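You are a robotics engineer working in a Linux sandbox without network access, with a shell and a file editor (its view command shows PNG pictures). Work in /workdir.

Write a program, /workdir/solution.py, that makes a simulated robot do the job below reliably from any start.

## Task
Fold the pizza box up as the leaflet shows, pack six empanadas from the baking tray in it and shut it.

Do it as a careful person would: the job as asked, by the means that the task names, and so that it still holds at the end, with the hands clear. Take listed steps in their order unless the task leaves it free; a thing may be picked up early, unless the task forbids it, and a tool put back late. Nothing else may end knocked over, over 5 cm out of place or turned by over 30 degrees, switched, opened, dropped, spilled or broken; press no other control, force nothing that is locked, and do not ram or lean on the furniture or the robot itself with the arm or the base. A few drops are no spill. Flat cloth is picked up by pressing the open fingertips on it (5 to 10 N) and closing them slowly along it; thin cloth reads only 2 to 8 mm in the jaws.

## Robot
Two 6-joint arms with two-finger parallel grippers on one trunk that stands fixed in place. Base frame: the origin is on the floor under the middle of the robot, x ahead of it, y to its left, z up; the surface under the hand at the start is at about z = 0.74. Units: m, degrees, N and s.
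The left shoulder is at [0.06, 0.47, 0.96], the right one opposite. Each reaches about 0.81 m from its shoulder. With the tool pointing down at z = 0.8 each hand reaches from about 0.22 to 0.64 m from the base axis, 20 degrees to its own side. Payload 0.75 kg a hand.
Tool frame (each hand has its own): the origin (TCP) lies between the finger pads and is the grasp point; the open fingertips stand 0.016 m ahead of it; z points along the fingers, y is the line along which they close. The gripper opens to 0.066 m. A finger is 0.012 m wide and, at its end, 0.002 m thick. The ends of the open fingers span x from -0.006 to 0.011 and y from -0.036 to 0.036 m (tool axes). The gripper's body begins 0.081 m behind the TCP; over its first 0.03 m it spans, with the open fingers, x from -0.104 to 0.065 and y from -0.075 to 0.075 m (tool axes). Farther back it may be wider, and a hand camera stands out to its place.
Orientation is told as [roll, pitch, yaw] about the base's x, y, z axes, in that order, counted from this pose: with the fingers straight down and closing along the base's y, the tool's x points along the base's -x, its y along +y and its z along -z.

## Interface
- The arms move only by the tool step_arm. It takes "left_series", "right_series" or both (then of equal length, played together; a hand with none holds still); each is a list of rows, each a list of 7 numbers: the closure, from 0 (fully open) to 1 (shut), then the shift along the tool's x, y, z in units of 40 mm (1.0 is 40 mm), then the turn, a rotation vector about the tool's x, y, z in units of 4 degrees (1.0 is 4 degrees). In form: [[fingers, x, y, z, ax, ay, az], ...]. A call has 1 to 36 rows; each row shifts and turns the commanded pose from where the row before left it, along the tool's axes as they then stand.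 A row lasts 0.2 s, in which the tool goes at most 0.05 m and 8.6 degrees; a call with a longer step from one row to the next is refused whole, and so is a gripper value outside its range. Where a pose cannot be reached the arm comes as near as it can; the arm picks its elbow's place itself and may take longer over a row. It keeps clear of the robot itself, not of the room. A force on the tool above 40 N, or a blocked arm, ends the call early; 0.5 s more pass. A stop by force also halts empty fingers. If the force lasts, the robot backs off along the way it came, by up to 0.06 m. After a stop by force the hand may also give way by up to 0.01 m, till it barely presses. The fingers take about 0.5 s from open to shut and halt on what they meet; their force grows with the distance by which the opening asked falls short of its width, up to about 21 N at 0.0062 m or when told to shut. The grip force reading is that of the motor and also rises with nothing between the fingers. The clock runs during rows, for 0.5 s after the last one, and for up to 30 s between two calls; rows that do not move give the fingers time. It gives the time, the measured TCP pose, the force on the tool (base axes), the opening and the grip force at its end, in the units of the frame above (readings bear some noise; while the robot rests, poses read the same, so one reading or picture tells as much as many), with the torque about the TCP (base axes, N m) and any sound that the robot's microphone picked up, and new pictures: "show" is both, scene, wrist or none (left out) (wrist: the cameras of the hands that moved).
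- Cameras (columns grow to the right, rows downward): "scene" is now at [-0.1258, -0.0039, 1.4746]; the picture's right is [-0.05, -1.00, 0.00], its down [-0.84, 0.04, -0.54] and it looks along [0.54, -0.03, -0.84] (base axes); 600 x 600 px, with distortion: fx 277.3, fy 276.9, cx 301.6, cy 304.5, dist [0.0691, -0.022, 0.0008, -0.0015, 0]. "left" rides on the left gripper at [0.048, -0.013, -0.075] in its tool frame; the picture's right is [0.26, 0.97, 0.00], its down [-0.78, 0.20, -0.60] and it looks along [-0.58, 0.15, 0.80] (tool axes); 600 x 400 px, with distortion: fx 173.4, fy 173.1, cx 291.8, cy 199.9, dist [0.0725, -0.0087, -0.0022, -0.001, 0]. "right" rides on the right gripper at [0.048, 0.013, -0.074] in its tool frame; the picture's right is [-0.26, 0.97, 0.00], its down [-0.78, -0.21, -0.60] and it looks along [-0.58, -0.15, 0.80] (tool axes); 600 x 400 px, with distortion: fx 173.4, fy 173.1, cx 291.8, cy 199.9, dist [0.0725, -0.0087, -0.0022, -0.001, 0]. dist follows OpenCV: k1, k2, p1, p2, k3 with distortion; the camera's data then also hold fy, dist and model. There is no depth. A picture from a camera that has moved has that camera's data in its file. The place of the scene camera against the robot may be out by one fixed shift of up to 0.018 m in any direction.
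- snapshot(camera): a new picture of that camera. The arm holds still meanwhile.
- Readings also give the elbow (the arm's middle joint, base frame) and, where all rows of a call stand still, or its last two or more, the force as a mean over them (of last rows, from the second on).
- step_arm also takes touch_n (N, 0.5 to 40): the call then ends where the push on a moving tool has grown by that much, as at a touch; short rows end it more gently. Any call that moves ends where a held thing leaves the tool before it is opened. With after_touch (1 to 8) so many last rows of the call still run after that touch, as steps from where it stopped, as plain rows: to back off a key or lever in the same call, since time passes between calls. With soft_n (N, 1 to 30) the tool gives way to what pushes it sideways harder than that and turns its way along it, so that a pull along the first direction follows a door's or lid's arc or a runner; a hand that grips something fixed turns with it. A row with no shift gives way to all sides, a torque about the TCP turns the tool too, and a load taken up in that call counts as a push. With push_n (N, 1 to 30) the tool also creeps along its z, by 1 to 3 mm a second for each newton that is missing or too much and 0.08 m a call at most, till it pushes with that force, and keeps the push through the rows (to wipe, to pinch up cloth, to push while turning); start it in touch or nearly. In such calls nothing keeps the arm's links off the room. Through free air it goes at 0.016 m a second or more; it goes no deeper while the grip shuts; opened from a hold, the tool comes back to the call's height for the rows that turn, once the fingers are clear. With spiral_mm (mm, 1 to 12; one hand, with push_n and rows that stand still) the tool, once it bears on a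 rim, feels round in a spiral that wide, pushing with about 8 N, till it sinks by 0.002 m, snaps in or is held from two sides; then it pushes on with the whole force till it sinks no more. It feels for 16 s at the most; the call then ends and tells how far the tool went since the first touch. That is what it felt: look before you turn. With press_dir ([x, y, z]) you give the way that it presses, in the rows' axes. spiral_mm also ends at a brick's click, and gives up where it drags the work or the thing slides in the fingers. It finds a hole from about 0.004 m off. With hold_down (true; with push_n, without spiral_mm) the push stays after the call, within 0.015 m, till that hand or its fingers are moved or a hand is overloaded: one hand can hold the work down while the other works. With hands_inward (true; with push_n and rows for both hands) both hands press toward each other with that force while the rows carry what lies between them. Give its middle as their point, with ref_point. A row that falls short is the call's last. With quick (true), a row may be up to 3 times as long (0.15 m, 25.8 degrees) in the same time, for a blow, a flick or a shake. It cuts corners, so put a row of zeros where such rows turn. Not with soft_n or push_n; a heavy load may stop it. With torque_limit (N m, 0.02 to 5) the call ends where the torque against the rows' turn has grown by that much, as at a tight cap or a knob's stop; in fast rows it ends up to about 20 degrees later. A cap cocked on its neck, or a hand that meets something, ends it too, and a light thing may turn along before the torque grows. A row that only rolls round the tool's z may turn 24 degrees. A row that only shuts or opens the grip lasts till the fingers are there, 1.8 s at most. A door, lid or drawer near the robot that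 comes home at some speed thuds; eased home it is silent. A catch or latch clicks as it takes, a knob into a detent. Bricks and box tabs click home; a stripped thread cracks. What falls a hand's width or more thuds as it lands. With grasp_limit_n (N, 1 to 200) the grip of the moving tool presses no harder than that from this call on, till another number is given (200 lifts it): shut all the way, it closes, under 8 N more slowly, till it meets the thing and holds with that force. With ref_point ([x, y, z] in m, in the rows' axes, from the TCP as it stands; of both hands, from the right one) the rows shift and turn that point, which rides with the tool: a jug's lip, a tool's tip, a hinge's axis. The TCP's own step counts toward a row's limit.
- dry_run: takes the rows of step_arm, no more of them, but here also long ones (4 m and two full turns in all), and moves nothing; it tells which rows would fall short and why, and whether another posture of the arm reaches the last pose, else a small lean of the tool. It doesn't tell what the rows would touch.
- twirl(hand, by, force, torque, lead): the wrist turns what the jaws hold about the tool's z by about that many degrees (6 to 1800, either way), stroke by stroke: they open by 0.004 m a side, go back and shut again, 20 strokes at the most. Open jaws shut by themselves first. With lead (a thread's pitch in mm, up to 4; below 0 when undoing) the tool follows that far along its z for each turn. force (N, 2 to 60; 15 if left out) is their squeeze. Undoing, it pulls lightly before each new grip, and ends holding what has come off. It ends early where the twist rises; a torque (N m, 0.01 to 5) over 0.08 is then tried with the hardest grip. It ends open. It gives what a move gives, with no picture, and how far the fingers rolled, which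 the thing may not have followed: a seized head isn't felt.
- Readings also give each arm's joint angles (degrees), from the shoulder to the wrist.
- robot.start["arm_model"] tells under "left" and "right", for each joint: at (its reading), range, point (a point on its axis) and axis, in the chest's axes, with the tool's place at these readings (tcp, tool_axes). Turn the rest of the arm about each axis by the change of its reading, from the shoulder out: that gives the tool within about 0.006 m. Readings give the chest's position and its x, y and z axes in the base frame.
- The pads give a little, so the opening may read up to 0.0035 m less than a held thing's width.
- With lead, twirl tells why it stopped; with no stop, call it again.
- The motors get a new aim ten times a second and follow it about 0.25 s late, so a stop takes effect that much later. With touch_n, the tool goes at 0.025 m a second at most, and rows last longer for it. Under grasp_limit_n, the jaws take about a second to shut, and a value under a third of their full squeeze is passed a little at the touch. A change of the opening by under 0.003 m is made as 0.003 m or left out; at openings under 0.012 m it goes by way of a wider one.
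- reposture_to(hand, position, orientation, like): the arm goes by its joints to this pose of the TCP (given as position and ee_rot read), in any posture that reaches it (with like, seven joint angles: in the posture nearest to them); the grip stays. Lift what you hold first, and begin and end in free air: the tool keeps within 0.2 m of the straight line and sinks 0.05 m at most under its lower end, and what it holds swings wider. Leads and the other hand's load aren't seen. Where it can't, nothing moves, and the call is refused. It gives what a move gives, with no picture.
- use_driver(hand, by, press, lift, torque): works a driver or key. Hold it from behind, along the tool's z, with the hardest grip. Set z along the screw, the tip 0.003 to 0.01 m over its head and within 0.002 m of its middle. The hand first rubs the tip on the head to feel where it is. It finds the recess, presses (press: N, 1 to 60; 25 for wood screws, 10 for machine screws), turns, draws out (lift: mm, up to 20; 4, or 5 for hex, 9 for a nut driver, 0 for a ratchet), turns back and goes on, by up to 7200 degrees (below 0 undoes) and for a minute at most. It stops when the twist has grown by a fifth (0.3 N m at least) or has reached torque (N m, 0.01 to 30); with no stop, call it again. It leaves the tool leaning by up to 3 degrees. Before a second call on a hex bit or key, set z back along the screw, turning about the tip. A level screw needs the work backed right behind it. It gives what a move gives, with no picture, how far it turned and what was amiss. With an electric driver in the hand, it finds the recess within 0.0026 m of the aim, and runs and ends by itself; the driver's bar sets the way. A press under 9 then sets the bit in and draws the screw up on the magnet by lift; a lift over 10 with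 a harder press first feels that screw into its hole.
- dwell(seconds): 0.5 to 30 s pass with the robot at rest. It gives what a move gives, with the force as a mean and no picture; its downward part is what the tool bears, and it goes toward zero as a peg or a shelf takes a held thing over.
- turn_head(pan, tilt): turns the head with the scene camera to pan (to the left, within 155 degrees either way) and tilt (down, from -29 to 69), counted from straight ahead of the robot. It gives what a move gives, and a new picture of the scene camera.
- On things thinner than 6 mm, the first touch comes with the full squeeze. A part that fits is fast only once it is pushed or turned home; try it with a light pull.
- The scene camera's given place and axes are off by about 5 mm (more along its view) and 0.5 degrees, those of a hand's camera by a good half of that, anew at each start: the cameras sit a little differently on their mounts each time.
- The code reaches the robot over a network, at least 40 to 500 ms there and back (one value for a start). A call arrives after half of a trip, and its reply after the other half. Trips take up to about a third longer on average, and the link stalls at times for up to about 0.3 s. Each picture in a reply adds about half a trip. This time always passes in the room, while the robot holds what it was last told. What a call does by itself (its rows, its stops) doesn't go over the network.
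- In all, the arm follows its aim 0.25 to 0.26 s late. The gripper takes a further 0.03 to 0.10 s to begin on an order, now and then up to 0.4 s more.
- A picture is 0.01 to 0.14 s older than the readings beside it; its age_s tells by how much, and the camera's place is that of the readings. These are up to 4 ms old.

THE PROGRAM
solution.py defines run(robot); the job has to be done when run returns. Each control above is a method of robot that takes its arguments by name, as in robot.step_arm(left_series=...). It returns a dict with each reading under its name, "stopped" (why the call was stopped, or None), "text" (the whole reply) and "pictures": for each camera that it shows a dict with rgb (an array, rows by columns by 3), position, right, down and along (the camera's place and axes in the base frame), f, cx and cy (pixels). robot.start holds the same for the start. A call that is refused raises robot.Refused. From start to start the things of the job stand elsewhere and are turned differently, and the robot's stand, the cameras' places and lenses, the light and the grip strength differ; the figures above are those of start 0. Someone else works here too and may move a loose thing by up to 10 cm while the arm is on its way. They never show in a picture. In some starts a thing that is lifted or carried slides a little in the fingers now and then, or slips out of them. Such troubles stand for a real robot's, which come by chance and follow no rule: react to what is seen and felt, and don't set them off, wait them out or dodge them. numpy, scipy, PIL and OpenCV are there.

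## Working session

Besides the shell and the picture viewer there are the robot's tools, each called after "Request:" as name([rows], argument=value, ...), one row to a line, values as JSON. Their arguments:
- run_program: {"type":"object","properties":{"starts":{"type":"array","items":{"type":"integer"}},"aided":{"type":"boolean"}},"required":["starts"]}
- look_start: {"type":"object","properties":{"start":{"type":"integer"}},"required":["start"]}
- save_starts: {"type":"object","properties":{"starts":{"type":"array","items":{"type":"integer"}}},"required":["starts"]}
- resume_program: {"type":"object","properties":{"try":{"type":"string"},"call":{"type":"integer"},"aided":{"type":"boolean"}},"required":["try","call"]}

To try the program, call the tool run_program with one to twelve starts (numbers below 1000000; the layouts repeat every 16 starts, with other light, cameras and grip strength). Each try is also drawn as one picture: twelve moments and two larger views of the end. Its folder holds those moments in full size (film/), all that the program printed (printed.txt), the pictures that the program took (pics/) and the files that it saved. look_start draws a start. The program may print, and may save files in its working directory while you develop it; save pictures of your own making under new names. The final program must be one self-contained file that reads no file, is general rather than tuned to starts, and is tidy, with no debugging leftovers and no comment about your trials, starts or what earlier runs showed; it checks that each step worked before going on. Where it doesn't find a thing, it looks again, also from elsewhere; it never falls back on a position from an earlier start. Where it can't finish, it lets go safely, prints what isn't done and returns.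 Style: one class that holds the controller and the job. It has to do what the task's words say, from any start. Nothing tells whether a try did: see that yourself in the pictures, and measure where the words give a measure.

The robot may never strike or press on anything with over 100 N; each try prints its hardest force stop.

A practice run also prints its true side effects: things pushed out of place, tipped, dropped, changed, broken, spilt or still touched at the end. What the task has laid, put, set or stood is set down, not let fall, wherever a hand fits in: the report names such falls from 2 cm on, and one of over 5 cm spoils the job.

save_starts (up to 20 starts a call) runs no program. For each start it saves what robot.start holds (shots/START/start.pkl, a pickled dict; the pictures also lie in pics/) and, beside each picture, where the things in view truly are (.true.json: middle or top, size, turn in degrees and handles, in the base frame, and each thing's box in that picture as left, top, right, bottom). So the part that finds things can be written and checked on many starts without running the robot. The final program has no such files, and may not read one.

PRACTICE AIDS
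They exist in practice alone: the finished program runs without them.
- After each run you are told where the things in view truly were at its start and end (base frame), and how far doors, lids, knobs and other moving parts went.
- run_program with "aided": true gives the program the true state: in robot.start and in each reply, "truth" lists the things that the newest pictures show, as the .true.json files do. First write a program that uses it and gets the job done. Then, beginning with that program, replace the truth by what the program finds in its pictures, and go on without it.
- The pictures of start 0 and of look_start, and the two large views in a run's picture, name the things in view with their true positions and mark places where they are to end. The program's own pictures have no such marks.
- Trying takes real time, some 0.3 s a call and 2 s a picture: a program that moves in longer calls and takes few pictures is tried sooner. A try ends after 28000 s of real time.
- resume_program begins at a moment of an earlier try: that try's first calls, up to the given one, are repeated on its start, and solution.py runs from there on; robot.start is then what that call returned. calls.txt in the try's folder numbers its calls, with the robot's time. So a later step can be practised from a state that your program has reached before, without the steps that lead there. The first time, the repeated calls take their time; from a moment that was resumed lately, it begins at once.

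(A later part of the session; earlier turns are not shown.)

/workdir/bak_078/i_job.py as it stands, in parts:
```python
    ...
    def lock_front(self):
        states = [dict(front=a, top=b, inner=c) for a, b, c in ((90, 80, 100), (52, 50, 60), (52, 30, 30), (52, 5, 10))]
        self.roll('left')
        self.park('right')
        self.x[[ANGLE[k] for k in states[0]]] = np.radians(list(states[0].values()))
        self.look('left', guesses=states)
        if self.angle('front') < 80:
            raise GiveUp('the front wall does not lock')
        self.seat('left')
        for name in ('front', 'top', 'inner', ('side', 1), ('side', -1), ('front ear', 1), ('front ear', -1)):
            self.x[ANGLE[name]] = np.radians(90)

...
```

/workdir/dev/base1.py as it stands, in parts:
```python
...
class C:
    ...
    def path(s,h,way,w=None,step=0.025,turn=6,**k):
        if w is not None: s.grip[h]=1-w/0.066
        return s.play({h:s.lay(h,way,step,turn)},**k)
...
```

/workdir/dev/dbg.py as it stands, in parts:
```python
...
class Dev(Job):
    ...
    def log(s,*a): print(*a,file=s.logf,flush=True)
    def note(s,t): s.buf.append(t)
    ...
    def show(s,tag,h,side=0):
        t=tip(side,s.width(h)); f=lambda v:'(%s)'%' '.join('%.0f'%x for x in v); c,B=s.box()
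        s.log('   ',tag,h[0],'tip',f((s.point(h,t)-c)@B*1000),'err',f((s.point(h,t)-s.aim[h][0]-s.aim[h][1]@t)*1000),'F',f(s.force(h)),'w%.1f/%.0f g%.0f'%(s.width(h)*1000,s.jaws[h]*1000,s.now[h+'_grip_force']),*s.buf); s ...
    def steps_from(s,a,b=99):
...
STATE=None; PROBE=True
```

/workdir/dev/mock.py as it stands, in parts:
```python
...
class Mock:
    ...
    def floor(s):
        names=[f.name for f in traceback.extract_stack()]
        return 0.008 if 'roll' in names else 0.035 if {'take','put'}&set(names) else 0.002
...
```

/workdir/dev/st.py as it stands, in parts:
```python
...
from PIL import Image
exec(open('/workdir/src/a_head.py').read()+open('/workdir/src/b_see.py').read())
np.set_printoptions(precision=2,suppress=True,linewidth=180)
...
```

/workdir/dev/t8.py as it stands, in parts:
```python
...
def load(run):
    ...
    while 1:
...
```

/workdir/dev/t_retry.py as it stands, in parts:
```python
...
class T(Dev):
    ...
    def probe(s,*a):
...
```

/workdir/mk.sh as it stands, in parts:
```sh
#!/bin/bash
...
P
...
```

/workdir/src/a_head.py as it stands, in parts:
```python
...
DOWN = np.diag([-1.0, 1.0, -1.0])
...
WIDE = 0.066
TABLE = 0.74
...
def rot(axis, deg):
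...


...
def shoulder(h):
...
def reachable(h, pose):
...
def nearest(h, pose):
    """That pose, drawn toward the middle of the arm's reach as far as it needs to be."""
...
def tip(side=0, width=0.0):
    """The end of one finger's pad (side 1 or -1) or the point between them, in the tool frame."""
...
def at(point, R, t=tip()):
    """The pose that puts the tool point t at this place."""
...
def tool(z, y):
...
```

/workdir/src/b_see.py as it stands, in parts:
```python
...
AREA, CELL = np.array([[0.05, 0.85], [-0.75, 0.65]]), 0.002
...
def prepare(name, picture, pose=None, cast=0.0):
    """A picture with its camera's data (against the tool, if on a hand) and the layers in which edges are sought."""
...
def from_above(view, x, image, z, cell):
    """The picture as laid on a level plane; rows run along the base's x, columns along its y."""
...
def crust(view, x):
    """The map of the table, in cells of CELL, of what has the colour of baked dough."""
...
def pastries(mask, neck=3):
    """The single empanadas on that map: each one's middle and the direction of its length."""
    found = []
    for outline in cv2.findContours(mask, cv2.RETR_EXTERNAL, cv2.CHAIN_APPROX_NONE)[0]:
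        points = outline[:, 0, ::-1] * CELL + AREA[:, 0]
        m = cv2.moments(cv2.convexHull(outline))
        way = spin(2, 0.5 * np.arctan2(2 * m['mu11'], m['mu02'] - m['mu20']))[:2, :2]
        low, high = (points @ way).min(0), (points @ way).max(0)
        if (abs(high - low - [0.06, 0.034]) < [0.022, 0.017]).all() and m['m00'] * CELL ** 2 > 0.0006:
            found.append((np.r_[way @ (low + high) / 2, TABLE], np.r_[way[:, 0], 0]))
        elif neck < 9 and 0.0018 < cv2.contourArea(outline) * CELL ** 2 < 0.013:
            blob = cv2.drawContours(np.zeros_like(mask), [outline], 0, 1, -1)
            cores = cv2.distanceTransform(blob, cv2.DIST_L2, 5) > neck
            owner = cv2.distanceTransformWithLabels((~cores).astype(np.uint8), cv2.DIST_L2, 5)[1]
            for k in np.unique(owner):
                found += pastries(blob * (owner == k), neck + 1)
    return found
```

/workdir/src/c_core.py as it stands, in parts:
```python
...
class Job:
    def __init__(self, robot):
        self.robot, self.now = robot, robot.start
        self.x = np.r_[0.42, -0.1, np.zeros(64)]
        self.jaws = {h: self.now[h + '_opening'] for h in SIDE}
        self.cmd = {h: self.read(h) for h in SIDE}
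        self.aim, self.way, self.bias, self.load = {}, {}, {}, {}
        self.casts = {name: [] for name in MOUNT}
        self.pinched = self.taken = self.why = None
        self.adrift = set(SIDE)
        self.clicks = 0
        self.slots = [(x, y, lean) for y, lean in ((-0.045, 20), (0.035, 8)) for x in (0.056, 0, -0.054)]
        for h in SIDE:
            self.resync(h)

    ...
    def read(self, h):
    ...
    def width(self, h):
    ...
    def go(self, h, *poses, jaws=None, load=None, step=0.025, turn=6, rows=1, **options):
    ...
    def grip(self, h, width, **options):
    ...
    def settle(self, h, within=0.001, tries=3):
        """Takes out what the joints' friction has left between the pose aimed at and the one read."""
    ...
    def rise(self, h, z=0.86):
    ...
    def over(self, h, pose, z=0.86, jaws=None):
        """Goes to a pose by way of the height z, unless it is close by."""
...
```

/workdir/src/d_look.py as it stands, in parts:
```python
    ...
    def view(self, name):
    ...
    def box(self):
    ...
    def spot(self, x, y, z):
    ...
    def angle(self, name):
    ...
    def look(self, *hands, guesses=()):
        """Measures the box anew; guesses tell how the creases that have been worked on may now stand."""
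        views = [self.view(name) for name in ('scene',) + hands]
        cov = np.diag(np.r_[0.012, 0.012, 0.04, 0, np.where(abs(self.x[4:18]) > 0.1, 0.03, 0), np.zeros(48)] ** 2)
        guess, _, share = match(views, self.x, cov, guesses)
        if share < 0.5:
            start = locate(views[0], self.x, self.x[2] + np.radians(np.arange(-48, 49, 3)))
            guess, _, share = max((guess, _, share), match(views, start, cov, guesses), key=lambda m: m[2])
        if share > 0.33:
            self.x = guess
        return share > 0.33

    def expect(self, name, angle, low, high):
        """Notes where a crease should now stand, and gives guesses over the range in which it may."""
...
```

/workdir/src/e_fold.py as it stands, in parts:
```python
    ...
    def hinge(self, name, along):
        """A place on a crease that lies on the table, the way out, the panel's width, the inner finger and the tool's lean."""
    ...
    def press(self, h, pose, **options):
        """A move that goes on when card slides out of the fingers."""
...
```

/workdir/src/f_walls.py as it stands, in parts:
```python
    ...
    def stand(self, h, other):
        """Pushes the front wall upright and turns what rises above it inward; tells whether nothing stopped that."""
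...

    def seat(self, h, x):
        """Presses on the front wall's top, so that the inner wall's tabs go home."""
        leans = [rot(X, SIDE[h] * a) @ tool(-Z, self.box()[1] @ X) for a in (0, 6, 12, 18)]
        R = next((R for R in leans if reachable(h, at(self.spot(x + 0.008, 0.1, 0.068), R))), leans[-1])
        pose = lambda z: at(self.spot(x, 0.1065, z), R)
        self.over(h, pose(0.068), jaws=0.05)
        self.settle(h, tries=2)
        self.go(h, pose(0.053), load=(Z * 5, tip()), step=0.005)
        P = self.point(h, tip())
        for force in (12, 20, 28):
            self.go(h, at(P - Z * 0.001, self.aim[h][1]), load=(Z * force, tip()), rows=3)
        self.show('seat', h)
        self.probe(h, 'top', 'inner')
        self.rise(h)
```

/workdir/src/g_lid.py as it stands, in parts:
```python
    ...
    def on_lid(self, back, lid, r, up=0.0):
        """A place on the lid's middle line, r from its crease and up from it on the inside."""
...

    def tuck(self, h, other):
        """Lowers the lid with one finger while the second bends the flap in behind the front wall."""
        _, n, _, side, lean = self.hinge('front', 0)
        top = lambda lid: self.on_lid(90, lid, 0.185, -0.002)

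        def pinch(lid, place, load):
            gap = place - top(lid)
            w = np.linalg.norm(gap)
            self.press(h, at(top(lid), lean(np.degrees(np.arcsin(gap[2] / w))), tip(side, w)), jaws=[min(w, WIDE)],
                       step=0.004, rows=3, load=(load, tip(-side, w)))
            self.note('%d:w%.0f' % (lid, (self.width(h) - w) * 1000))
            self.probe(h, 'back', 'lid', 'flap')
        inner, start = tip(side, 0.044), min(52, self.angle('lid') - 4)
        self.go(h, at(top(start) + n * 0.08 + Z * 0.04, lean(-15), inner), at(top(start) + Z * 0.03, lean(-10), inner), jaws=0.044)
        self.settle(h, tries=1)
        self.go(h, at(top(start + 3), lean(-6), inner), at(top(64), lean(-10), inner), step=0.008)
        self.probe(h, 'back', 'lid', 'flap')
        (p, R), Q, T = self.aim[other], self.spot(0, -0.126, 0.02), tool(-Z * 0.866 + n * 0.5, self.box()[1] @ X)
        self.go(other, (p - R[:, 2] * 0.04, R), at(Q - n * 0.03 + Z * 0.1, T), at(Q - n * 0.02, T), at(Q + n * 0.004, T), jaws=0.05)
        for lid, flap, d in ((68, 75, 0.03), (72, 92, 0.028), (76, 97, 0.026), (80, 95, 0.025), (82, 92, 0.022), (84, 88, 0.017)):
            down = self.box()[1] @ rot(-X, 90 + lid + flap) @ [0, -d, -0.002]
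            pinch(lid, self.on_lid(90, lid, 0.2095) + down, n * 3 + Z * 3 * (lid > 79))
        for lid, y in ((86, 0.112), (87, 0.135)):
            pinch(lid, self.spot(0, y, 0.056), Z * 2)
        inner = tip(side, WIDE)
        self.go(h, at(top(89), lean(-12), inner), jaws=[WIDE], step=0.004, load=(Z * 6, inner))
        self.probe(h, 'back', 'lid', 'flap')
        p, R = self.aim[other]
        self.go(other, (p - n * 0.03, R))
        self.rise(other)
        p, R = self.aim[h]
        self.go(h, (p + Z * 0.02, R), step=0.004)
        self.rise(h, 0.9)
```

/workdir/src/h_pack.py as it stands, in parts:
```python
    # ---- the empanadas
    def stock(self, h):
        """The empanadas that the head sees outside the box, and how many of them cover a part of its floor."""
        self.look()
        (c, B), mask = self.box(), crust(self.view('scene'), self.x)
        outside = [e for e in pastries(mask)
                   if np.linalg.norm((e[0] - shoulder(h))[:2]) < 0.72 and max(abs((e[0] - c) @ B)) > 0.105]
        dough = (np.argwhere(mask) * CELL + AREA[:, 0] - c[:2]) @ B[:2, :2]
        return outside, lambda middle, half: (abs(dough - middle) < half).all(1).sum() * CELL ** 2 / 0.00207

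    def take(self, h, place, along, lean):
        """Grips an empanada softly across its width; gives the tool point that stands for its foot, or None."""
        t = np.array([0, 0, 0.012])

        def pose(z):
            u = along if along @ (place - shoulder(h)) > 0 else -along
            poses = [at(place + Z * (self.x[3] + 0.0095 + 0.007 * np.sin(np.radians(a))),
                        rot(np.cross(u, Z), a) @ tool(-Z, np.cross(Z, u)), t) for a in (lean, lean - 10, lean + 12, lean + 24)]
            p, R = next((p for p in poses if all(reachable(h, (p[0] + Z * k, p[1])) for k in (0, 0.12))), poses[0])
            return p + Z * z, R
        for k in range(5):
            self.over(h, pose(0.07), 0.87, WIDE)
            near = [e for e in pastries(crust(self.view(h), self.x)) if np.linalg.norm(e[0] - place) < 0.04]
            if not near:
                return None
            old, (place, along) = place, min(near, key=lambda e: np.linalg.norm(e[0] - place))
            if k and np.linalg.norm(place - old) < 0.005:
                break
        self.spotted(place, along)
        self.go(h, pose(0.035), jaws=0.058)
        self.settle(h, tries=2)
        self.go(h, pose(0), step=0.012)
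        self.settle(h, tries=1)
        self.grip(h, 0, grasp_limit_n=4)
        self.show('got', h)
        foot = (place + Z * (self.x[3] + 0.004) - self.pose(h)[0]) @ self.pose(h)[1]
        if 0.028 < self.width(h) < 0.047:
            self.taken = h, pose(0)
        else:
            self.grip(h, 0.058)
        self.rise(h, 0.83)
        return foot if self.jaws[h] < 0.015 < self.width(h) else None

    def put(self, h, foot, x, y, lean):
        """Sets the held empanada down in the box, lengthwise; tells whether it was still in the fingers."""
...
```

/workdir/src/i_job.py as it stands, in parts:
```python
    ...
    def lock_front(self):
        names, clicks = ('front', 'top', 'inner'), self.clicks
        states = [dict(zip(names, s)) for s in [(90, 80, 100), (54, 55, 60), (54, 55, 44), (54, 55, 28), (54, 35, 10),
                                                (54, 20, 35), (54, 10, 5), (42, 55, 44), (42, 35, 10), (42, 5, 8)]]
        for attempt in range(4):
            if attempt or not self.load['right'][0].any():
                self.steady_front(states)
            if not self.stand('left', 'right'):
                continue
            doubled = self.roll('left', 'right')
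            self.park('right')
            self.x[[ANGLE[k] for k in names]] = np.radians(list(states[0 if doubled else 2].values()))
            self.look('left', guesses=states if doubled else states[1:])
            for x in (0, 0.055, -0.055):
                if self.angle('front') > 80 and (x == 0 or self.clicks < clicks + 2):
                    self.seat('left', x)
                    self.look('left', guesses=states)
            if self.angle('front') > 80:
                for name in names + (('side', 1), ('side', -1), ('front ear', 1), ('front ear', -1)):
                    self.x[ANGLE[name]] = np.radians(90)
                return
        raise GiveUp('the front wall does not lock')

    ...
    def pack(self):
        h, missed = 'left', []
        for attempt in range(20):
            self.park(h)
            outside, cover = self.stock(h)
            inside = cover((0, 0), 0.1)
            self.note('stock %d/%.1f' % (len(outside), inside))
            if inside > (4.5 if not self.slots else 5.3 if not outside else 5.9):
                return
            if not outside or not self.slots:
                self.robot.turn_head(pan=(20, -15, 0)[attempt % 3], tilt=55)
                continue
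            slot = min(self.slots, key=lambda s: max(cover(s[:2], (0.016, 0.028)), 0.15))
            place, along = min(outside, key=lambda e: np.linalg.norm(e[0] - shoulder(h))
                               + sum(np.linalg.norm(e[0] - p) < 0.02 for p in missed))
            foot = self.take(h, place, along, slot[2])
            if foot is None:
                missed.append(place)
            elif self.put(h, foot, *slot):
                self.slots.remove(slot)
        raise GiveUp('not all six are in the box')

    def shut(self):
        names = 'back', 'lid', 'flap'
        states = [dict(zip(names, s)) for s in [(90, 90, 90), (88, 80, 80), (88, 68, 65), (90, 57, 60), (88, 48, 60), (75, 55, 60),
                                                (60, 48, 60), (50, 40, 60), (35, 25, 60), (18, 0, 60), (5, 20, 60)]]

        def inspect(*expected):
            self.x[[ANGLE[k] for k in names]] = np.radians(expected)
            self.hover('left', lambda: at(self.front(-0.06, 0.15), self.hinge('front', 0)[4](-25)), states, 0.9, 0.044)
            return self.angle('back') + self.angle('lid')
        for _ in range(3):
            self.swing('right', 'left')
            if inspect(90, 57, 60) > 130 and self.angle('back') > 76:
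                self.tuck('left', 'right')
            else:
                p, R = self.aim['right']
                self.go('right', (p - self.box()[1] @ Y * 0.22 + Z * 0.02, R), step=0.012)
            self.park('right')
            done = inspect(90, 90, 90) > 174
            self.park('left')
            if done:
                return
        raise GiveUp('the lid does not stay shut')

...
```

```bash
cd /workdir; cat > dev/t17.py <<'E'
import sys,json,glob,pickle,numpy as np,cv2
from PIL import Image
exec(''.join(open(f).read() for f in sorted(glob.glob('/workdir/src/[ab]_*.py'))))
d='/workdir/runs/088_start102/'
st=json.load(open(d+'states.json'))['7']; x=np.array(st['x'])
def raw(f):
    p=json.load(open(f[:-4]+'.json')); p['rgb']=np.array(Image.open(f).convert('RGB')); return p
def sizes(mask):
    out=[]
    for o in cv2.findContours(mask, cv2.RETR_EXTERNAL, cv2.CHAIN_APPROX_NONE)[0]:
        (a,b),(w,h),_=cv2.minAreaRect(o)
        p=np.array([b,a])*CELL+AREA[:,0]
        if 0.3<p[0]<0.6 and 0.1<p[1]<0.4: out.append('(%.0f %.0f) %.0fx%.0f'%(*p*1000,max(w,h)*2,min(w,h)*2))
    return out
ims=[]
for n in ['1160_left','1199_left','1201_left','1176_scene','1180_scene','1184_scene','1196_scene','1216_scene','1220_scene']:
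    v=prepare('scene',raw(d+'pics/'+n+'.png'),None,np.median(st['casts'][n.split('_')[1]]))
    xx=x.copy()
    if 'left' in n: xx[42:48]=0
    m=crust(v,xx); print(n,sizes(m),[(p[:2]*1000).round() for p,*_ in pastries(m) if p[1]>0.11])
    ims.append(np.hstack([from_above(v,xx,v['rgb'].astype(np.float32),TABLE+0.015,CELL)[160:240,410:490],np.dstack([m*255]*3)[160:240,410:490]]))
Image.fromarray(np.vstack([np.hstack(ims[i:i+3]) for i in (0,3,6)]).astype(np.uint8)).resize((1440,720)).save('/workdir/pics/p102b.png')
E
python3 dev/t17.py
```

```text
1160_left ['(510 199) 62x36'] [array([510., 199.])]
1199_left ['(449 154) 62x28'] [array([449., 153.])]
1201_left ['(449 152) 62x28'] [array([448., 151.])]
1176_scene ['(437 141) 6x6', '(442 157) 38x14'] []
1180_scene ['(440 158) 40x16'] []
1184_scene ['(441 151) 38x22'] []
1196_scene ['(441 150) 38x24'] [array([442., 149.])]
1216_scene ['(437 135) 22x10'] []
1220_scene ['(439 140) 14x8'] []
```

View /workdir/pics/p102b.png

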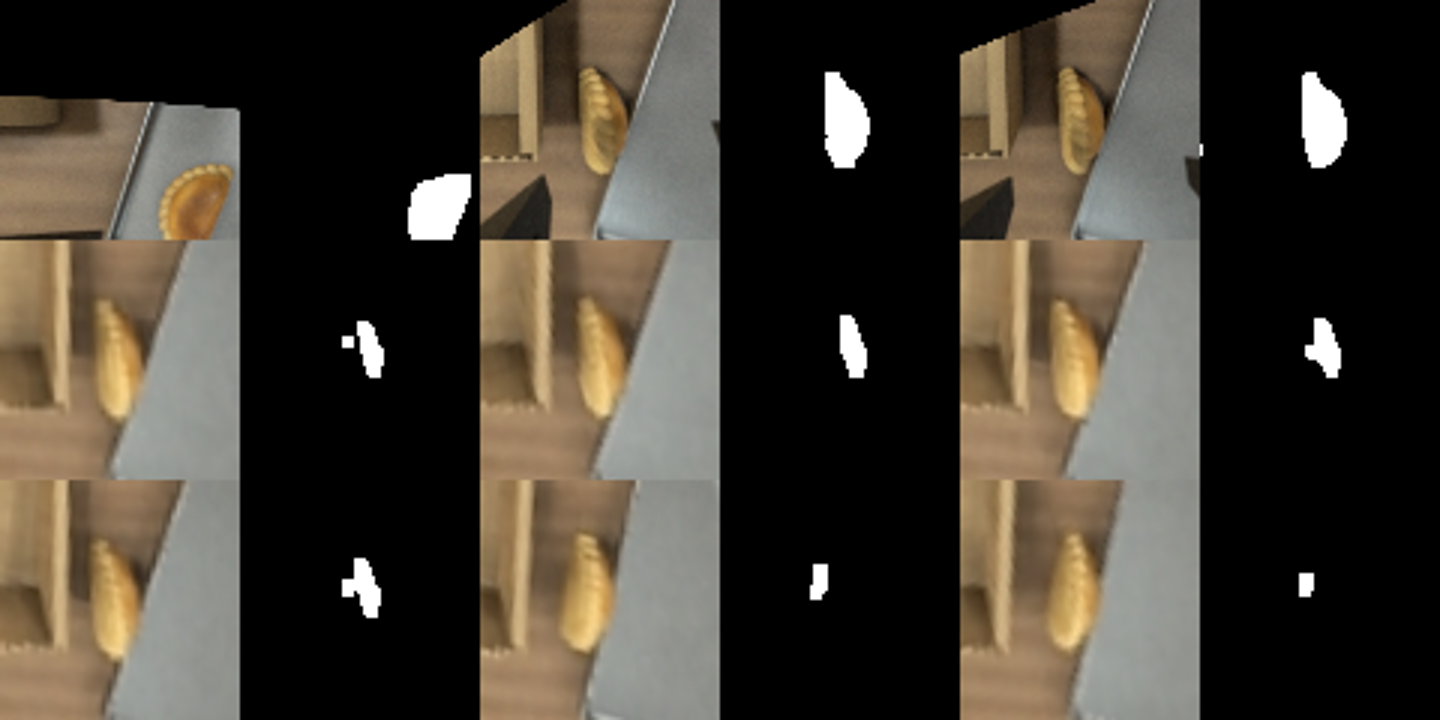

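```bash
cd /workdir; cp -r src bak_088; python3 - <<'E'
import sys; sys.path.insert(0,'dev'); from sub import sub
# pastries: width too
sub('b_see.py','''each one's middle and the direction of its length."""''','''each one's middle, the direction of its length and its width."""''')
sub('b_see.py','''found.append((np.r_[way @ (low + high) / 2, TABLE], np.r_[way[:, 0], 0]))''','''found.append((np.r_[way @ (low + high) / 2, TABLE], np.r_[way[:, 0], 0], high[1] - low[1]))''')
sub('h_pack.py','''    def stock(self, h):
        """The empanadas that the head sees outside the box, and how many of them cover a part of its floor."""
        self.look()
        (c, B), mask = self.box(), crust(self.view('scene'), self.x)
''','''    def stock(self, h, name):
        """The empanadas that a camera sees outside the box, and how many of them cover a part of its floor."""
        (c, B), mask = self.box(), crust(self.view(name), self.x)
''')
sub('h_pack.py','''    def take(self, h, place, along, lean):
        """Grips an empanada softly across its width; gives the tool point that stands for its foot, or None."""
        t = np.array([0, 0, 0.012])
''','''    def take(self, h, place, along, width, lean, misses):
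        """Grips an empanada softly across its width; gives the tool point that stands for its foot, or None."""
        t = np.array([0, 0, 0.012])
''')
sub('h_pack.py','''            old, (place, along) = place,''','''            old, (place, along, width) = place,''')
sub('h_pack.py','''        self.go(h, pose(0.035), jaws=0.058)
        self.settle(h, tries=2)
        self.go(h, pose(0), step=0.012)
''','''        # One that has fallen may stand on its edge or lie against the tray's rim, and is taken higher up.
        on_edge = width < 0.029
        jaws, up = (0.05, 0.01) if on_edge and misses % 3 < 2 else (0.058, 0.005 * (misses % 3 == 2))
        self.note('W%.0f' % (width * 1000))
        self.go(h, pose(0.035), jaws=jaws)
        self.settle(h, tries=2)
        self.go(h, pose(up), step=0.012)
''')
sub('h_pack.py','''        if 0.028 < self.width(h) < 0.047:
            self.taken = h, pose(0)
        else:
            self.grip(h, 0.058)
''','''        if (0.016 if on_edge else 0.028) < self.width(h) < 0.047:
            self.taken = h, pose(up)
        else:
            self.grip(h, max(jaws, self.width(h) + 0.005))
''')
sub('i_job.py','''            outside, cover = self.stock(h)
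''','''            self.look()
            outside, cover = self.stock(h, 'scene')
''')
sub('i_job.py','''            if not outside or not self.slots:
                self.robot''','''            if not outside and self.slots:
                self.over(h, nearest(h, at(self.spot(*((0, 0.2), (0.05, 0.32), (-0.03, 0.1))[attempt % 3], 0.18), DOWN)))
                outside = self.stock(h, h)[0]
            if not outside or not self.slots:
                self.robot''')
sub('i_job.py','''            place, along = min(outside, key=lambda e: np.linalg.norm(e[0] - shoulder(h))
                               + sum(np.linalg.norm(e[0] - p) < 0.02 for p in missed))
            foot = self.take(h, place, along, slot[2])
            if foot is None:
                missed.append(place)
            elif self.put(h, foot, *slot):
                self.slots.remove(slot)
''','''            misses = lambda e: sum(np.linalg.norm(e[0] - p) < 0.02 for p in missed)
            pick = min(outside, key=lambda e: np.linalg.norm(e[0] - shoulder(h)) + misses(e))
            foot = self.take(h, *pick, slot[2], misses(pick))
            if foot is not None and self.put(h, foot, *slot):
                self.slots.remove(slot)
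            else:
                missed.append(pick[0])
''')
# lock
sub('i_job.py','''        names, clicks = ('front', 'top', 'inner'), self.clicks
''','''        names = 'front', 'top', 'inner'
''')
sub('i_job.py','''            if not self.stand('left', 'right'):
                continue
''','''            if self.angle('front') < 80:
                self.clicks = 0
            if not self.stand('left', 'right'):
                continue
''')
sub('i_job.py','''            for x in (0, 0.055, -0.055):
                if self.angle('front') > 80 and (x == 0 or self.clicks < clicks + 2):
                    self.seat('left', x)
                    self.look('left', guesses=states)
            if self.angle('front') > 80:
''','''            for k, x in enumerate((0, 0, 0.055, -0.055, 0)):
                if self.angle('front') > 80 and (k == 0 or self.clicks < 2):
                    if k:
                        self.coax('left', x)
                        self.look('left', guesses=states)
                    self.seat('left', x)
                    self.look('left', guesses=states)
            if self.angle('front') > 80 and self.clicks >= 2:
''')
sub('f_walls.py','''    def seat(self, h, x):''','''    def coax(self, h, x):
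        """Strokes down the doubled wall with a light grip, so that tabs that stand beside their slots drop into them."""
        leans = [rot(self.box()[1] @ Y, a) @ self.hinge('front', 0)[4](0) for a in (0, -8, -16)]
        R = next((R for R in leans if reachable(h, at(self.spot(x + 0.008, 0.1, 0.068), R))), leans[-1])
        pose = lambda z: at(self.spot(x, 0.107, z), R)
        self.over(h, pose(0.068), jaws=0.04)
        self.settle(h, tries=2)
        self.go(h, pose(0.032))
        self.grip(h, 0, grasp_limit_n=7)
        self.show('light', h)
        self.probe(h, 'top', 'inner')
        self.press(h, pose(0.004), step=0.003, load=(Z * 10, tip()))
        self.show('stroked', h)
        self.probe(h, 'top', 'inner')
        for w in (0.008, 0.011, 0.014, 0.018):
            self.press(h, pose(0.004), jaws=[w], load=(Z * 8, tip()), rows=5)
        self.grip(h, 0.03, grasp_limit_n=200)
        self.probe(h, 'top', 'inner')
        self.rise(h)

    def seat(self, h, x):''')
# share
sub('d_look.py','''        if share > 0.33:
            self.x = guess
        return share > 0.33
''','''        if share > 0.33:
            self.x = guess
        self.share = share
        return share > 0.33
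''')
sub('c_core.py','''        self.clicks = 0
''','''        self.clicks = self.share = 0
''')
sub('i_job.py','''done = inspect(90, 90, 90) > 174''','''done = inspect(90, 90, 90) > 174 and self.share > 0.52''')
s=open('src/g_lid.py').read()
i=s.index('    def tuck(')
s=s[:i]+'''    def tuck(self, h, other):
        """Lowers the lid with one open finger while the other's pad bends the flap in behind the front wall."""
        _, n, _, side, lean = self.hinge('front', 0)
        inner, outer = tip(side, WIDE), tip(-side, WIDE)
        pose = lambda lid, r, a, up=0.0: at(self.on_lid(90, lid, r, -0.002) + Z * up, lean(a), inner)
        start = min(52, self.angle('back') + self.angle('lid') - 94)
        p, R = pose(start, 0.193, -20, 0.03)
        self.go(h, (p + n * 0.08 + Z * 0.01, R), (p, R), jaws=WIDE)
        self.settle(h, tries=1)
        self.go(h, *[pose(lid, 0.193, -20) for lid in np.linspace(start + 3, 65, 3)], step=0.008)
        self.probe(h, 'back', 'lid', 'flap')
        (p, R), Q, T = self.aim[other], self.spot(0, -0.126, 0.02), tool(-Z * 0.866 + n * 0.5, self.box()[1] @ X)
        self.go(other, (p - R[:, 2] * 0.04, R), at(Q - n * 0.03 + Z * 0.1, T), at(Q - n * 0.02, T), at(Q + n * 0.004, T), jaws=0.05)
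        self.probe(h, 'back', 'lid', 'flap')
        for lid, r, a, force in ((67, 0.182, -23, 1), (69, 0.165, -28, 4), (71, 0.15, -31, 5), (75, 0.14, -30, 5),
                                 (79, 0.14, -24, 5), (83, 0.142, -15, 5), (85, 0.148, -7, 4), (86, 0.165, -6, 0), (87, 0.185, -7, 0)):
            self.press(h, pose(lid, r, a), step=0.004, turn=3, load=(n * force + Z * 2 * (lid > 80), outer))
            self.note('%d:' % lid)
            self.probe(h, 'back', 'lid', 'flap')
        self.go(h, pose(89, 0.185, -12), step=0.004, load=(Z * 6, inner))
        self.probe(h, 'back', 'lid', 'flap')
        p, R = self.aim[other]
        self.go(other, (p - n * 0.03, R))
        self.rise(other)
        p, R = self.aim[h]
        self.go(h, (p + Z * 0.02, R), step=0.004)
        self.rise(h, 0.9)
'''
open('src/g_lid.py','w').write(s)
sub('i_job.py',"states, 0.9, 0.044)","states, 0.9)")
E
python3 - <<'E'
import numpy as np
for L,r,a in ((52,.193,-20),(65,.193,-20),(67, 0.182, -23), (69, 0.165, -28), (71, 0.15, -31), (75, 0.14, -30),(79, 0.14, -24), (83, 0.142, -15), (85, 0.148, -7), (86, 0.165, -6), (87, 0.185, -7),(89,.185,-12)):
    s,c=np.sin(np.radians(L)),np.cos(np.radians(L))
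    I=np.array([-0.112+r*s-0.002*c,0.0512+r*c+0.002*s]); A=np.radians(a)
    O=I+0.066*np.array([np.cos(A),np.sin(A)]); H=np.array([-0.112+.2095*s,0.0512+.2095*c])
    m=np.array([np.cos(A),np.sin(A)]); 
    F=next((F for F in np.arange(30,140) if (H+0.042*np.array([np.sin(np.radians(L+F)),np.cos(np.radians(L+F))])-O)@m<-0.0007),0)
    E=H+0.042*np.array([np.sin(np.radians(L+F)),np.cos(np.radians(L+F))])
    print(L,r,a,'outer',(O*1000).round(),'F(edge on pad)',F,'edge up the pad',round((E-O)@[-m[1],m[0]]*1000),'F(tip)',round(np.degrees(np.arctan2(*(O-H)))%360-L),'d',round(np.linalg.norm(O-H)*1000),'E',(E*1000).round())
E
```

```text
52 0.193 -20 outer [101. 149.] F(edge on pad) 30 edge up the pad 33 F(tip) 71 d 57 E [ 95. 186.]
65 0.193 -20 outer [124. 112.] F(edge on pad) 30 edge up the pad 21 F(tip) 56 d 54 E [120. 136.]
67 0.182 -23 outer [116.  98.] F(edge on pad) 30 edge up the pad 30 F(tip) 68 d 49 E [123. 128.]
69 0.165 -28 outer [100.  81.] F(edge on pad) 84 edge up the pad 8 F(tip) 91 d 48 E [103.  89.]
71 0.15 -31 outer [86. 68.] F(edge on pad) 103 edge up the pad 11 F(tip) 109 d 51 E [90. 78.]
75 0.14 -30 outer [80. 56.] F(edge on pad) 115 edge up the pad 8 F(tip) 117 d 50 E [83. 64.]
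79 0.14 -24 outer [85. 53.] F(edge on pad) 116 edge up the pad -3 F(tip) 113 d 39 E [83. 51.]
83 0.142 -15 outer [92. 53.] F(edge on pad) 110 edge up the pad -19 F(tip) 106 d 24 E [86. 36.]
85 0.148 -7 outer [101.  58.] F(edge on pad) 96 edge up the pad -31 F(tip) 75 d 12 E [96. 27.]
86 0.165 -6 outer [118.  58.] F(edge on pad) 70 edge up the pad -31 F(tip) 25 d 23 E [114.  27.]
87 0.185 -7 outer [138.  55.] F(edge on pad) 30 edge up the pad -12 F(tip) 13 d 42 E [135.  43.]
89 0.185 -12 outer [137.  43.] F(edge on pad) 30 edge up the pad -9 F(tip) 18 d 42 E [134.  34.]
```

```bash
cd /workdir; python3 - <<'E'
import sys; sys.path.insert(0,'dev'); from sub import sub
sub('g_lid.py','(83, 0.142, -15, 5)','(83, 0.145, -15, 5)')
E
cat > dev/t_multi.py <<'E'
class Abort(Exception): pass
class T(Dev):
    left=-1; mode=0
    def probe(s,*a):
        Dev.probe(s,*a); s.left-=1
        if s.left==0: raise Abort()
    def look(s,*a,**k):
        if s.now['time']>2150: raise SystemError('time')
        return Dev.look(s,*a,**k)
    def tuck(s,h,o):
        mode,s.mode,n=s.mode,0,s.box()[1]@Y
        if mode: s.log('FORCED',mode); s.left=6
        try: Job.tuck(s,h,o)
        except Abort:
            p,R=s.aim[o]; s.go(o,(p-n*0.03,R)); s.rise(o); p,R=s.aim[h]; s.go(h,(p+n*0.05+Z*0.01,R),(p+n*0.07+Z*0.06,R),step=0.008); s.rise(h,0.9)
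def run(robot):
    if robot.start['time']>1:
        j=T(robot,STATE); st=[dict(front=90,top=80,inner=100)]
        for x in (0,0.055,-0.055):
            j.coax('left',x); j.look('left',guesses=st); j.seat('left',x); j.look('left',guesses=st)
            if j.clicks>=2: break
        return
    j=T(robot); t=[x for x in robot.start['truth'] if x['name']=='baking tray']; c=t[0]['centre'] if t else (0,0)
    j.mode=0 if c[1]<0.32 else 2
    j.steps_from(0)
E
./mk.sh dev/t_multi.py 088_start76 L30; python3 dev/mock.py 0 7 2>&1 | tail -8 | cut -c1-200
```

```text
/workdir/runs/088_start76 752.0 ['566 752.0 s step_arm\n']
0 GIVEUP lock the inner wall the front wall does not lock ['lock_front:1344']
Traceback (most recent call last):
  File "/workdir/dev/mock.py", line 63, in <module>
    try: step()
         ~~~~^^
  File "<string>", line 1384, in pack
TypeError: M.stock() takes 2 positional arguments but 3 were given
```

```bash
cd /workdir; cat dev/mock.py; sed -n 560,570p runs/088_start76/calls.txt
```

```text
import glob,sys,pickle,traceback,os
exec(''.join(open(f).read() for f in sorted(glob.glob('/workdir/src/[a-y]_*.py'))))
class Refused(Exception): pass
class Mock:
    Refused=Refused
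    def __init__(s,st):
        s.start=pickle.load(open(f'/workdir/shots/{st}/start.pkl','rb')); s.now=dict(s.start); s.rows=0; s.calls=0; s.bad={}
        s.p={h:(np.array(s.now[h+'_position']),Rot.from_euler('xyz',s.now[h+'_ee_rot'],degrees=True).as_matrix()@DOWN) for h in SIDE}
    def out(s):
        for h in SIDE:
            q=ik(h,*s.p[h]); p,R=s.p[h] if q is None else fk(h,q+yielding(h,q))
            low=min((p+R@tip(k,s.now[h+'_opening']))[2] for k in(1,-1)); p=p+Z*max(0,TABLE+0.002-low)
            s.now[h+'_position']=p; s.now[h+'_ee_rot']=Rot.from_matrix(R@DOWN).as_euler('xyz',degrees=True)
        s.now['stopped']=None; s.now['text']=''; return dict(s.now)
    def flag(s,what):
        st=[f.name for f in traceback.extract_stack() if f.name not in('<module>','step_arm','play','go','flag','<lambda>')]
        s.bad.setdefault('>'.join(st)+' '+what[0],what[1:])
    def step_arm(s,**k):
        s.calls+=1
        for h in SIDE:
            for r in k.get(h+'_series',[]):
                p,R=s.p[h]; r=np.array(r); assert np.linalg.norm(r[1:4])*0.04<=0.05 and np.linalg.norm(r[4:])*4<=8.6
                s.p[h]=p+R@r[1:4]*0.04,R@Rot.from_rotvec(np.radians(r[4:]*4)).as_matrix(); s.rows+=1
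                s.now[h+'_opening']=max((1-r[0])*WIDE,s.floor())
                if not reachable(h,s.p[h]): q=ik(h,*s.p[h]); s.flag((h+' reach',s.p[h][0].round(3),None if q is None else np.degrees(q).round()))
                body=lambda h:s.p[h][0]-s.p[h][1][:,2]*0.11
                d=np.linalg.norm(body('left')-body('right'))
                if d<0.17: s.flag(('near',round(d,3)))
        return s.out()
    def floor(s):
        names=[f.name for f in traceback.extract_stack()]
        return 0.008 if 'roll' in names else 0.035 if {'take','put'}&set(names) else 0.002
    def reposture_to(s,hand,position,orientation,like):
        s.p[hand]=np.array(position),Rot.from_euler('xyz',orientation,degrees=True).as_matrix()@DOWN; return s.out()
    def turn_head(s,**k): pass
    def dwell(s,**k): return s.out()
class M(Job):
    def note(s,*a): pass
    show=probe=trail=spotted=note
    def look(s,*h,guesses=()): s.n+=1+len(h); return True
    def view(s,name): s.n+=1; return name
    def survey(s):
        for h in SIDE: s.park(h)
    def stock(s,h):
        o,c=Job.stock(s,h); return o,lambda m,half: len(GONE) if half==0.1 else 0
    def lift(s,*a,**k): Job.lift(s,*a,**k); return 56
def crust(view,x): return np.zeros((400,700),np.uint8)
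def pastries(mask):
    T=json.load(open(f'/workdir/shots/{ST}/pics/000_scene.true.json'))['things']
    E=[(np.r_[t['centre'][:2],TABLE],rot(Z,t['yaw'])@X) for t in T if t['name']=='empanada']
    return [e for i,e in enumerate(E) if i not in GONE]
import json
for ST in map(int,sys.argv[1:]):
    r=Mock(ST); j=M(r); j.n=0; GONE=set(); j.x[:3]=(0.304,-0.234,-0.785) if ST%16==1 else (0.43,-0.1,0.1*(ST%2))
    def put(*a):
        ok=Job.put(j,*a); return ok
    take=j.take
    def take2(h,place,*a):
        f=take(h,place,*a); T=json.load(open(f'/workdir/shots/{ST}/pics/000_scene.true.json'))['things']
        GONE.add(int(np.argmin([np.linalg.norm(t['centre'][:2]-place[:2]) for t in T if t['name']=='empanada']))); return f
    j.take=take2
    for what,step in j.steps():
        try: step()
        except GiveUp as e: print(ST,'GIVEUP',what,e,[f.name+':%d'%f.lineno for f in traceback.extract_tb(e.__traceback__)][1:])
    print(ST,'calls',r.calls,'rows',r.rows,'pics',j.n)
    for k,v in r.bad.items(): print('  ',k,*v)
560 745.5 s step_arm
561 746.7 s step_arm
562 748.0 s step_arm
563 749.2 s step_arm
564 750.4 s step_arm
565 750.5 s snapshot
566 752.0 s step_arm
567 752.2 s snapshot
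568 752.5 s snapshot
569 755.1 s step_arm
570 756.2 s step_arm
```

```bash
cd /workdir; python3 - <<'E'
s=open('dev/mock.py').read()
s=s.replace("def stock(s,h):\n        o,c=Job.stock(s,h)","def coax(s,h,x): Job.coax(s,h,x); s.clicks+=0.5\n    def stock(s,h,n):\n        o,c=Job.stock(s,h,n)").replace("rot(Z,t['yaw'])@X)","rot(Z,t['yaw'])@X,0.036)").replace("s.n+=1+len(h); return True","s.n+=1+len(h); s.share=0.7; return True")
open('dev/mock.py','w').write(s)
E
python3 dev/mock.py 0 7 2>&1 | tail -12 | cut -c1-200
```

```text
0 calls 801 rows 3227 pics 158
   front_ears>sweep near 0.168
7 calls 819 rows 3312 pics 160
   front_ears>sweep near 0.168
   pack>take2>take left reach [0.311 0.234 0.767] [-49.  19.  46.  53.  12. -81.]
   pack>take2>take>settle left reach [0.318 0.226 0.771] [-49.  19.  45.  53.  12. -81.]
   pack>take2>take>grip left reach [0.318 0.226 0.771] [-49.  19.  45.  53.  12. -81.]
```

Request:
resume_program(try="088_start76", call=566, aided=true)

```text
start 76: the program ran to its end; ended at 791 s after 31 calls; force stops 3, the hardest at 40 N; side effects: none; picture: runs/089_start76/film.png
truly, at the start (base frame, m): pizza box middle [0.43, -0.1, 0.741], turned -180.0 degrees; empanada middle [0.446, 0.317, 0.757], turned -175.0 degrees; pizza box inside top [0.43, -0.102, 0.743], turned -180.0 degrees; empanada middle [0.448, 0.241, 0.757], turned 6.0 degrees; empanada middle [0.534, 0.244, 0.757], turned -172.0 degrees; empanada middle [0.363, 0.238, 0.757], turned 175.0 degrees; empanada middle [0.36, 0.314, 0.757], turned -1.0 degrees; empanada middle [0.532, 0.32, 0.757], turned 177.0 degrees; pizza box right front ear middle [0.299, 0.037, 0.741], turned to -0.0 degrees (shut 90.0, open 0.0); pizza box right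 side middle [0.299, -0.1, 0.741], turned to 0.0 degrees (shut 90.0, open 0.0); pizza box front wall middle [0.43, 0.036, 0.741], turned to -0.0 degrees (shut 90.0, open 0.0); pizza box wall top middle [0.43, 0.064, 0.741], turned to 0.0 degrees (shut 90.0, open 0.0); baking tray middle [0.447, 0.279, 0.746], turned 92.0 degrees; pizza box inner wall middle [0.43, 0.091, 0.741], turned to 0.0 degrees (shut 90.0, open 0.0); pizza box right back ear middle [0.299, -0.236, 0.741], turned to 0.0 degrees (shut 90.0, open 0.0); pizza box back wall middle [0.43, -0.237, 0.741], turned to -0.0 degrees (shut 90.0, open 0.0)
truly, at the end (base frame, m): pizza box middle [0.373, -0.108, 0.742], turned -180.0 degrees; empanada middle [0.446, 0.317, 0.757], turned -175.0 degrees; pizza box inside top [0.373, -0.109, 0.743], turned -180.0 degrees; empanada middle [0.448, 0.241, 0.757], turned 6.0 degrees; empanada middle [0.534, 0.244, 0.757], turned -172.0 degrees; empanada middle [0.363, 0.238, 0.757], turned 175.0 degrees; empanada middle [0.36, 0.314, 0.757], turned -1.0 degrees; empanada middle [0.532, 0.32, 0.757], turned 177.0 degrees; pizza box wall top middle [0.373, 0.001, 0.791], turned to 86.9 degrees (shut 90.0, open 0.0); pizza box inner wall middle [0.373, -0.003, 0.767], turned to 92.3 degrees (shut 90.0, open 0.0); pizza box front wall middle [0.373, 0.004, 0.766], turned to 89.4 degrees (shut 90.0, open 0.0); pizza box left side middle [0.48, -0.108, 0.766], turned to 90.0 degrees (shut 90.0, open 0.0); pizza box right side middle [0.267, -0.108, 0.766], turned to 89.0 degrees (shut 90.0, open 0.0); pizza box lid flap middle [0.374, -0.501, 0.742], turned to 0.2 degrees (shut 90.0, open 0.0); pizza box back wall middle [0.374, -0.244, 0.742], turned to -0.1 degrees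 (shut 90.0, open 0.0); pizza box left back ear middle [0.498, -0.236, 0.766], turned to -41.3 degrees (shut 90.0, open 0.0)
truly, parts that move: pizza box right front ear turns from 90 (shut) to 0 (open) degrees: -0 at the start, -37.7 to 169.1 on the way, 89.6 at the end; pizza box right side turns from 90 (shut) to 0 (open) degrees: 0 at the start, 0 to 151.3 on the way, 89 at the end; pizza box front wall turns from 90 (shut) to 0 (open) degrees: -0 at the start, -0.2 to 91 on the way, 89.4 at the end; pizza box wall top turns from 90 (shut) to 0 (open) degrees: 0 at the start, 0 to 98 on the way, 86.9 at the end; pizza box inner wall turns from 90 (shut) to 0 (open) degrees: 0 at the start, -0.1 to 109.6 on the way, 92.3 at the end; pizza box right back ear turns from 90 (shut) to 0 (open) degrees: 0 at the start, -38.2 to 0.1 on the way, -17.2 at the end; pizza box back wall turns from 90 (shut) to 0 (open) degrees: -0 at the start, -0.3 to 0.2 on the way, -0.1 at the end; pizza box lid flap turns from 90 (shut) to 0 (open) degrees: 0 at the start, 0 to 0.2 on the way, 0.2 at the end
```

```bash
cd /workdir; ls runs | tail -2; cat runs/089_*/log.txt | cut -c1-250
```

```text
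088_start95
089_start76
    light l tip (-0 111 28) err (-0 4 -4) F (6 -13 3) w9.2/0 g15
    stroked l tip (4 106 19) err (4 -1 15) F (-6 10 23) w9.2/0 g16 [70 109 -1,6] >>['heard: click, click']
    [81 99 2,1] [82 98 3,-1]
L0 t778 l0.65 (375 -105 0.4) e(-0 0 0) front=90[90] top=80[82] inner=100[98] fe+=85[90] be+=-33[0] be-=-19[0]
    seat l tip (-3 107 51) err (-1 -0 0) F (1 1 27) w49.2/50 g0
    [87 93 0,-0]
L1 t791 l0.69 (372 -100 0.8) e(1 0 1) front=89[89] top=81[87] inner=99[92] fe+=85[90] be+=-32[0] be-=-19[0]
```

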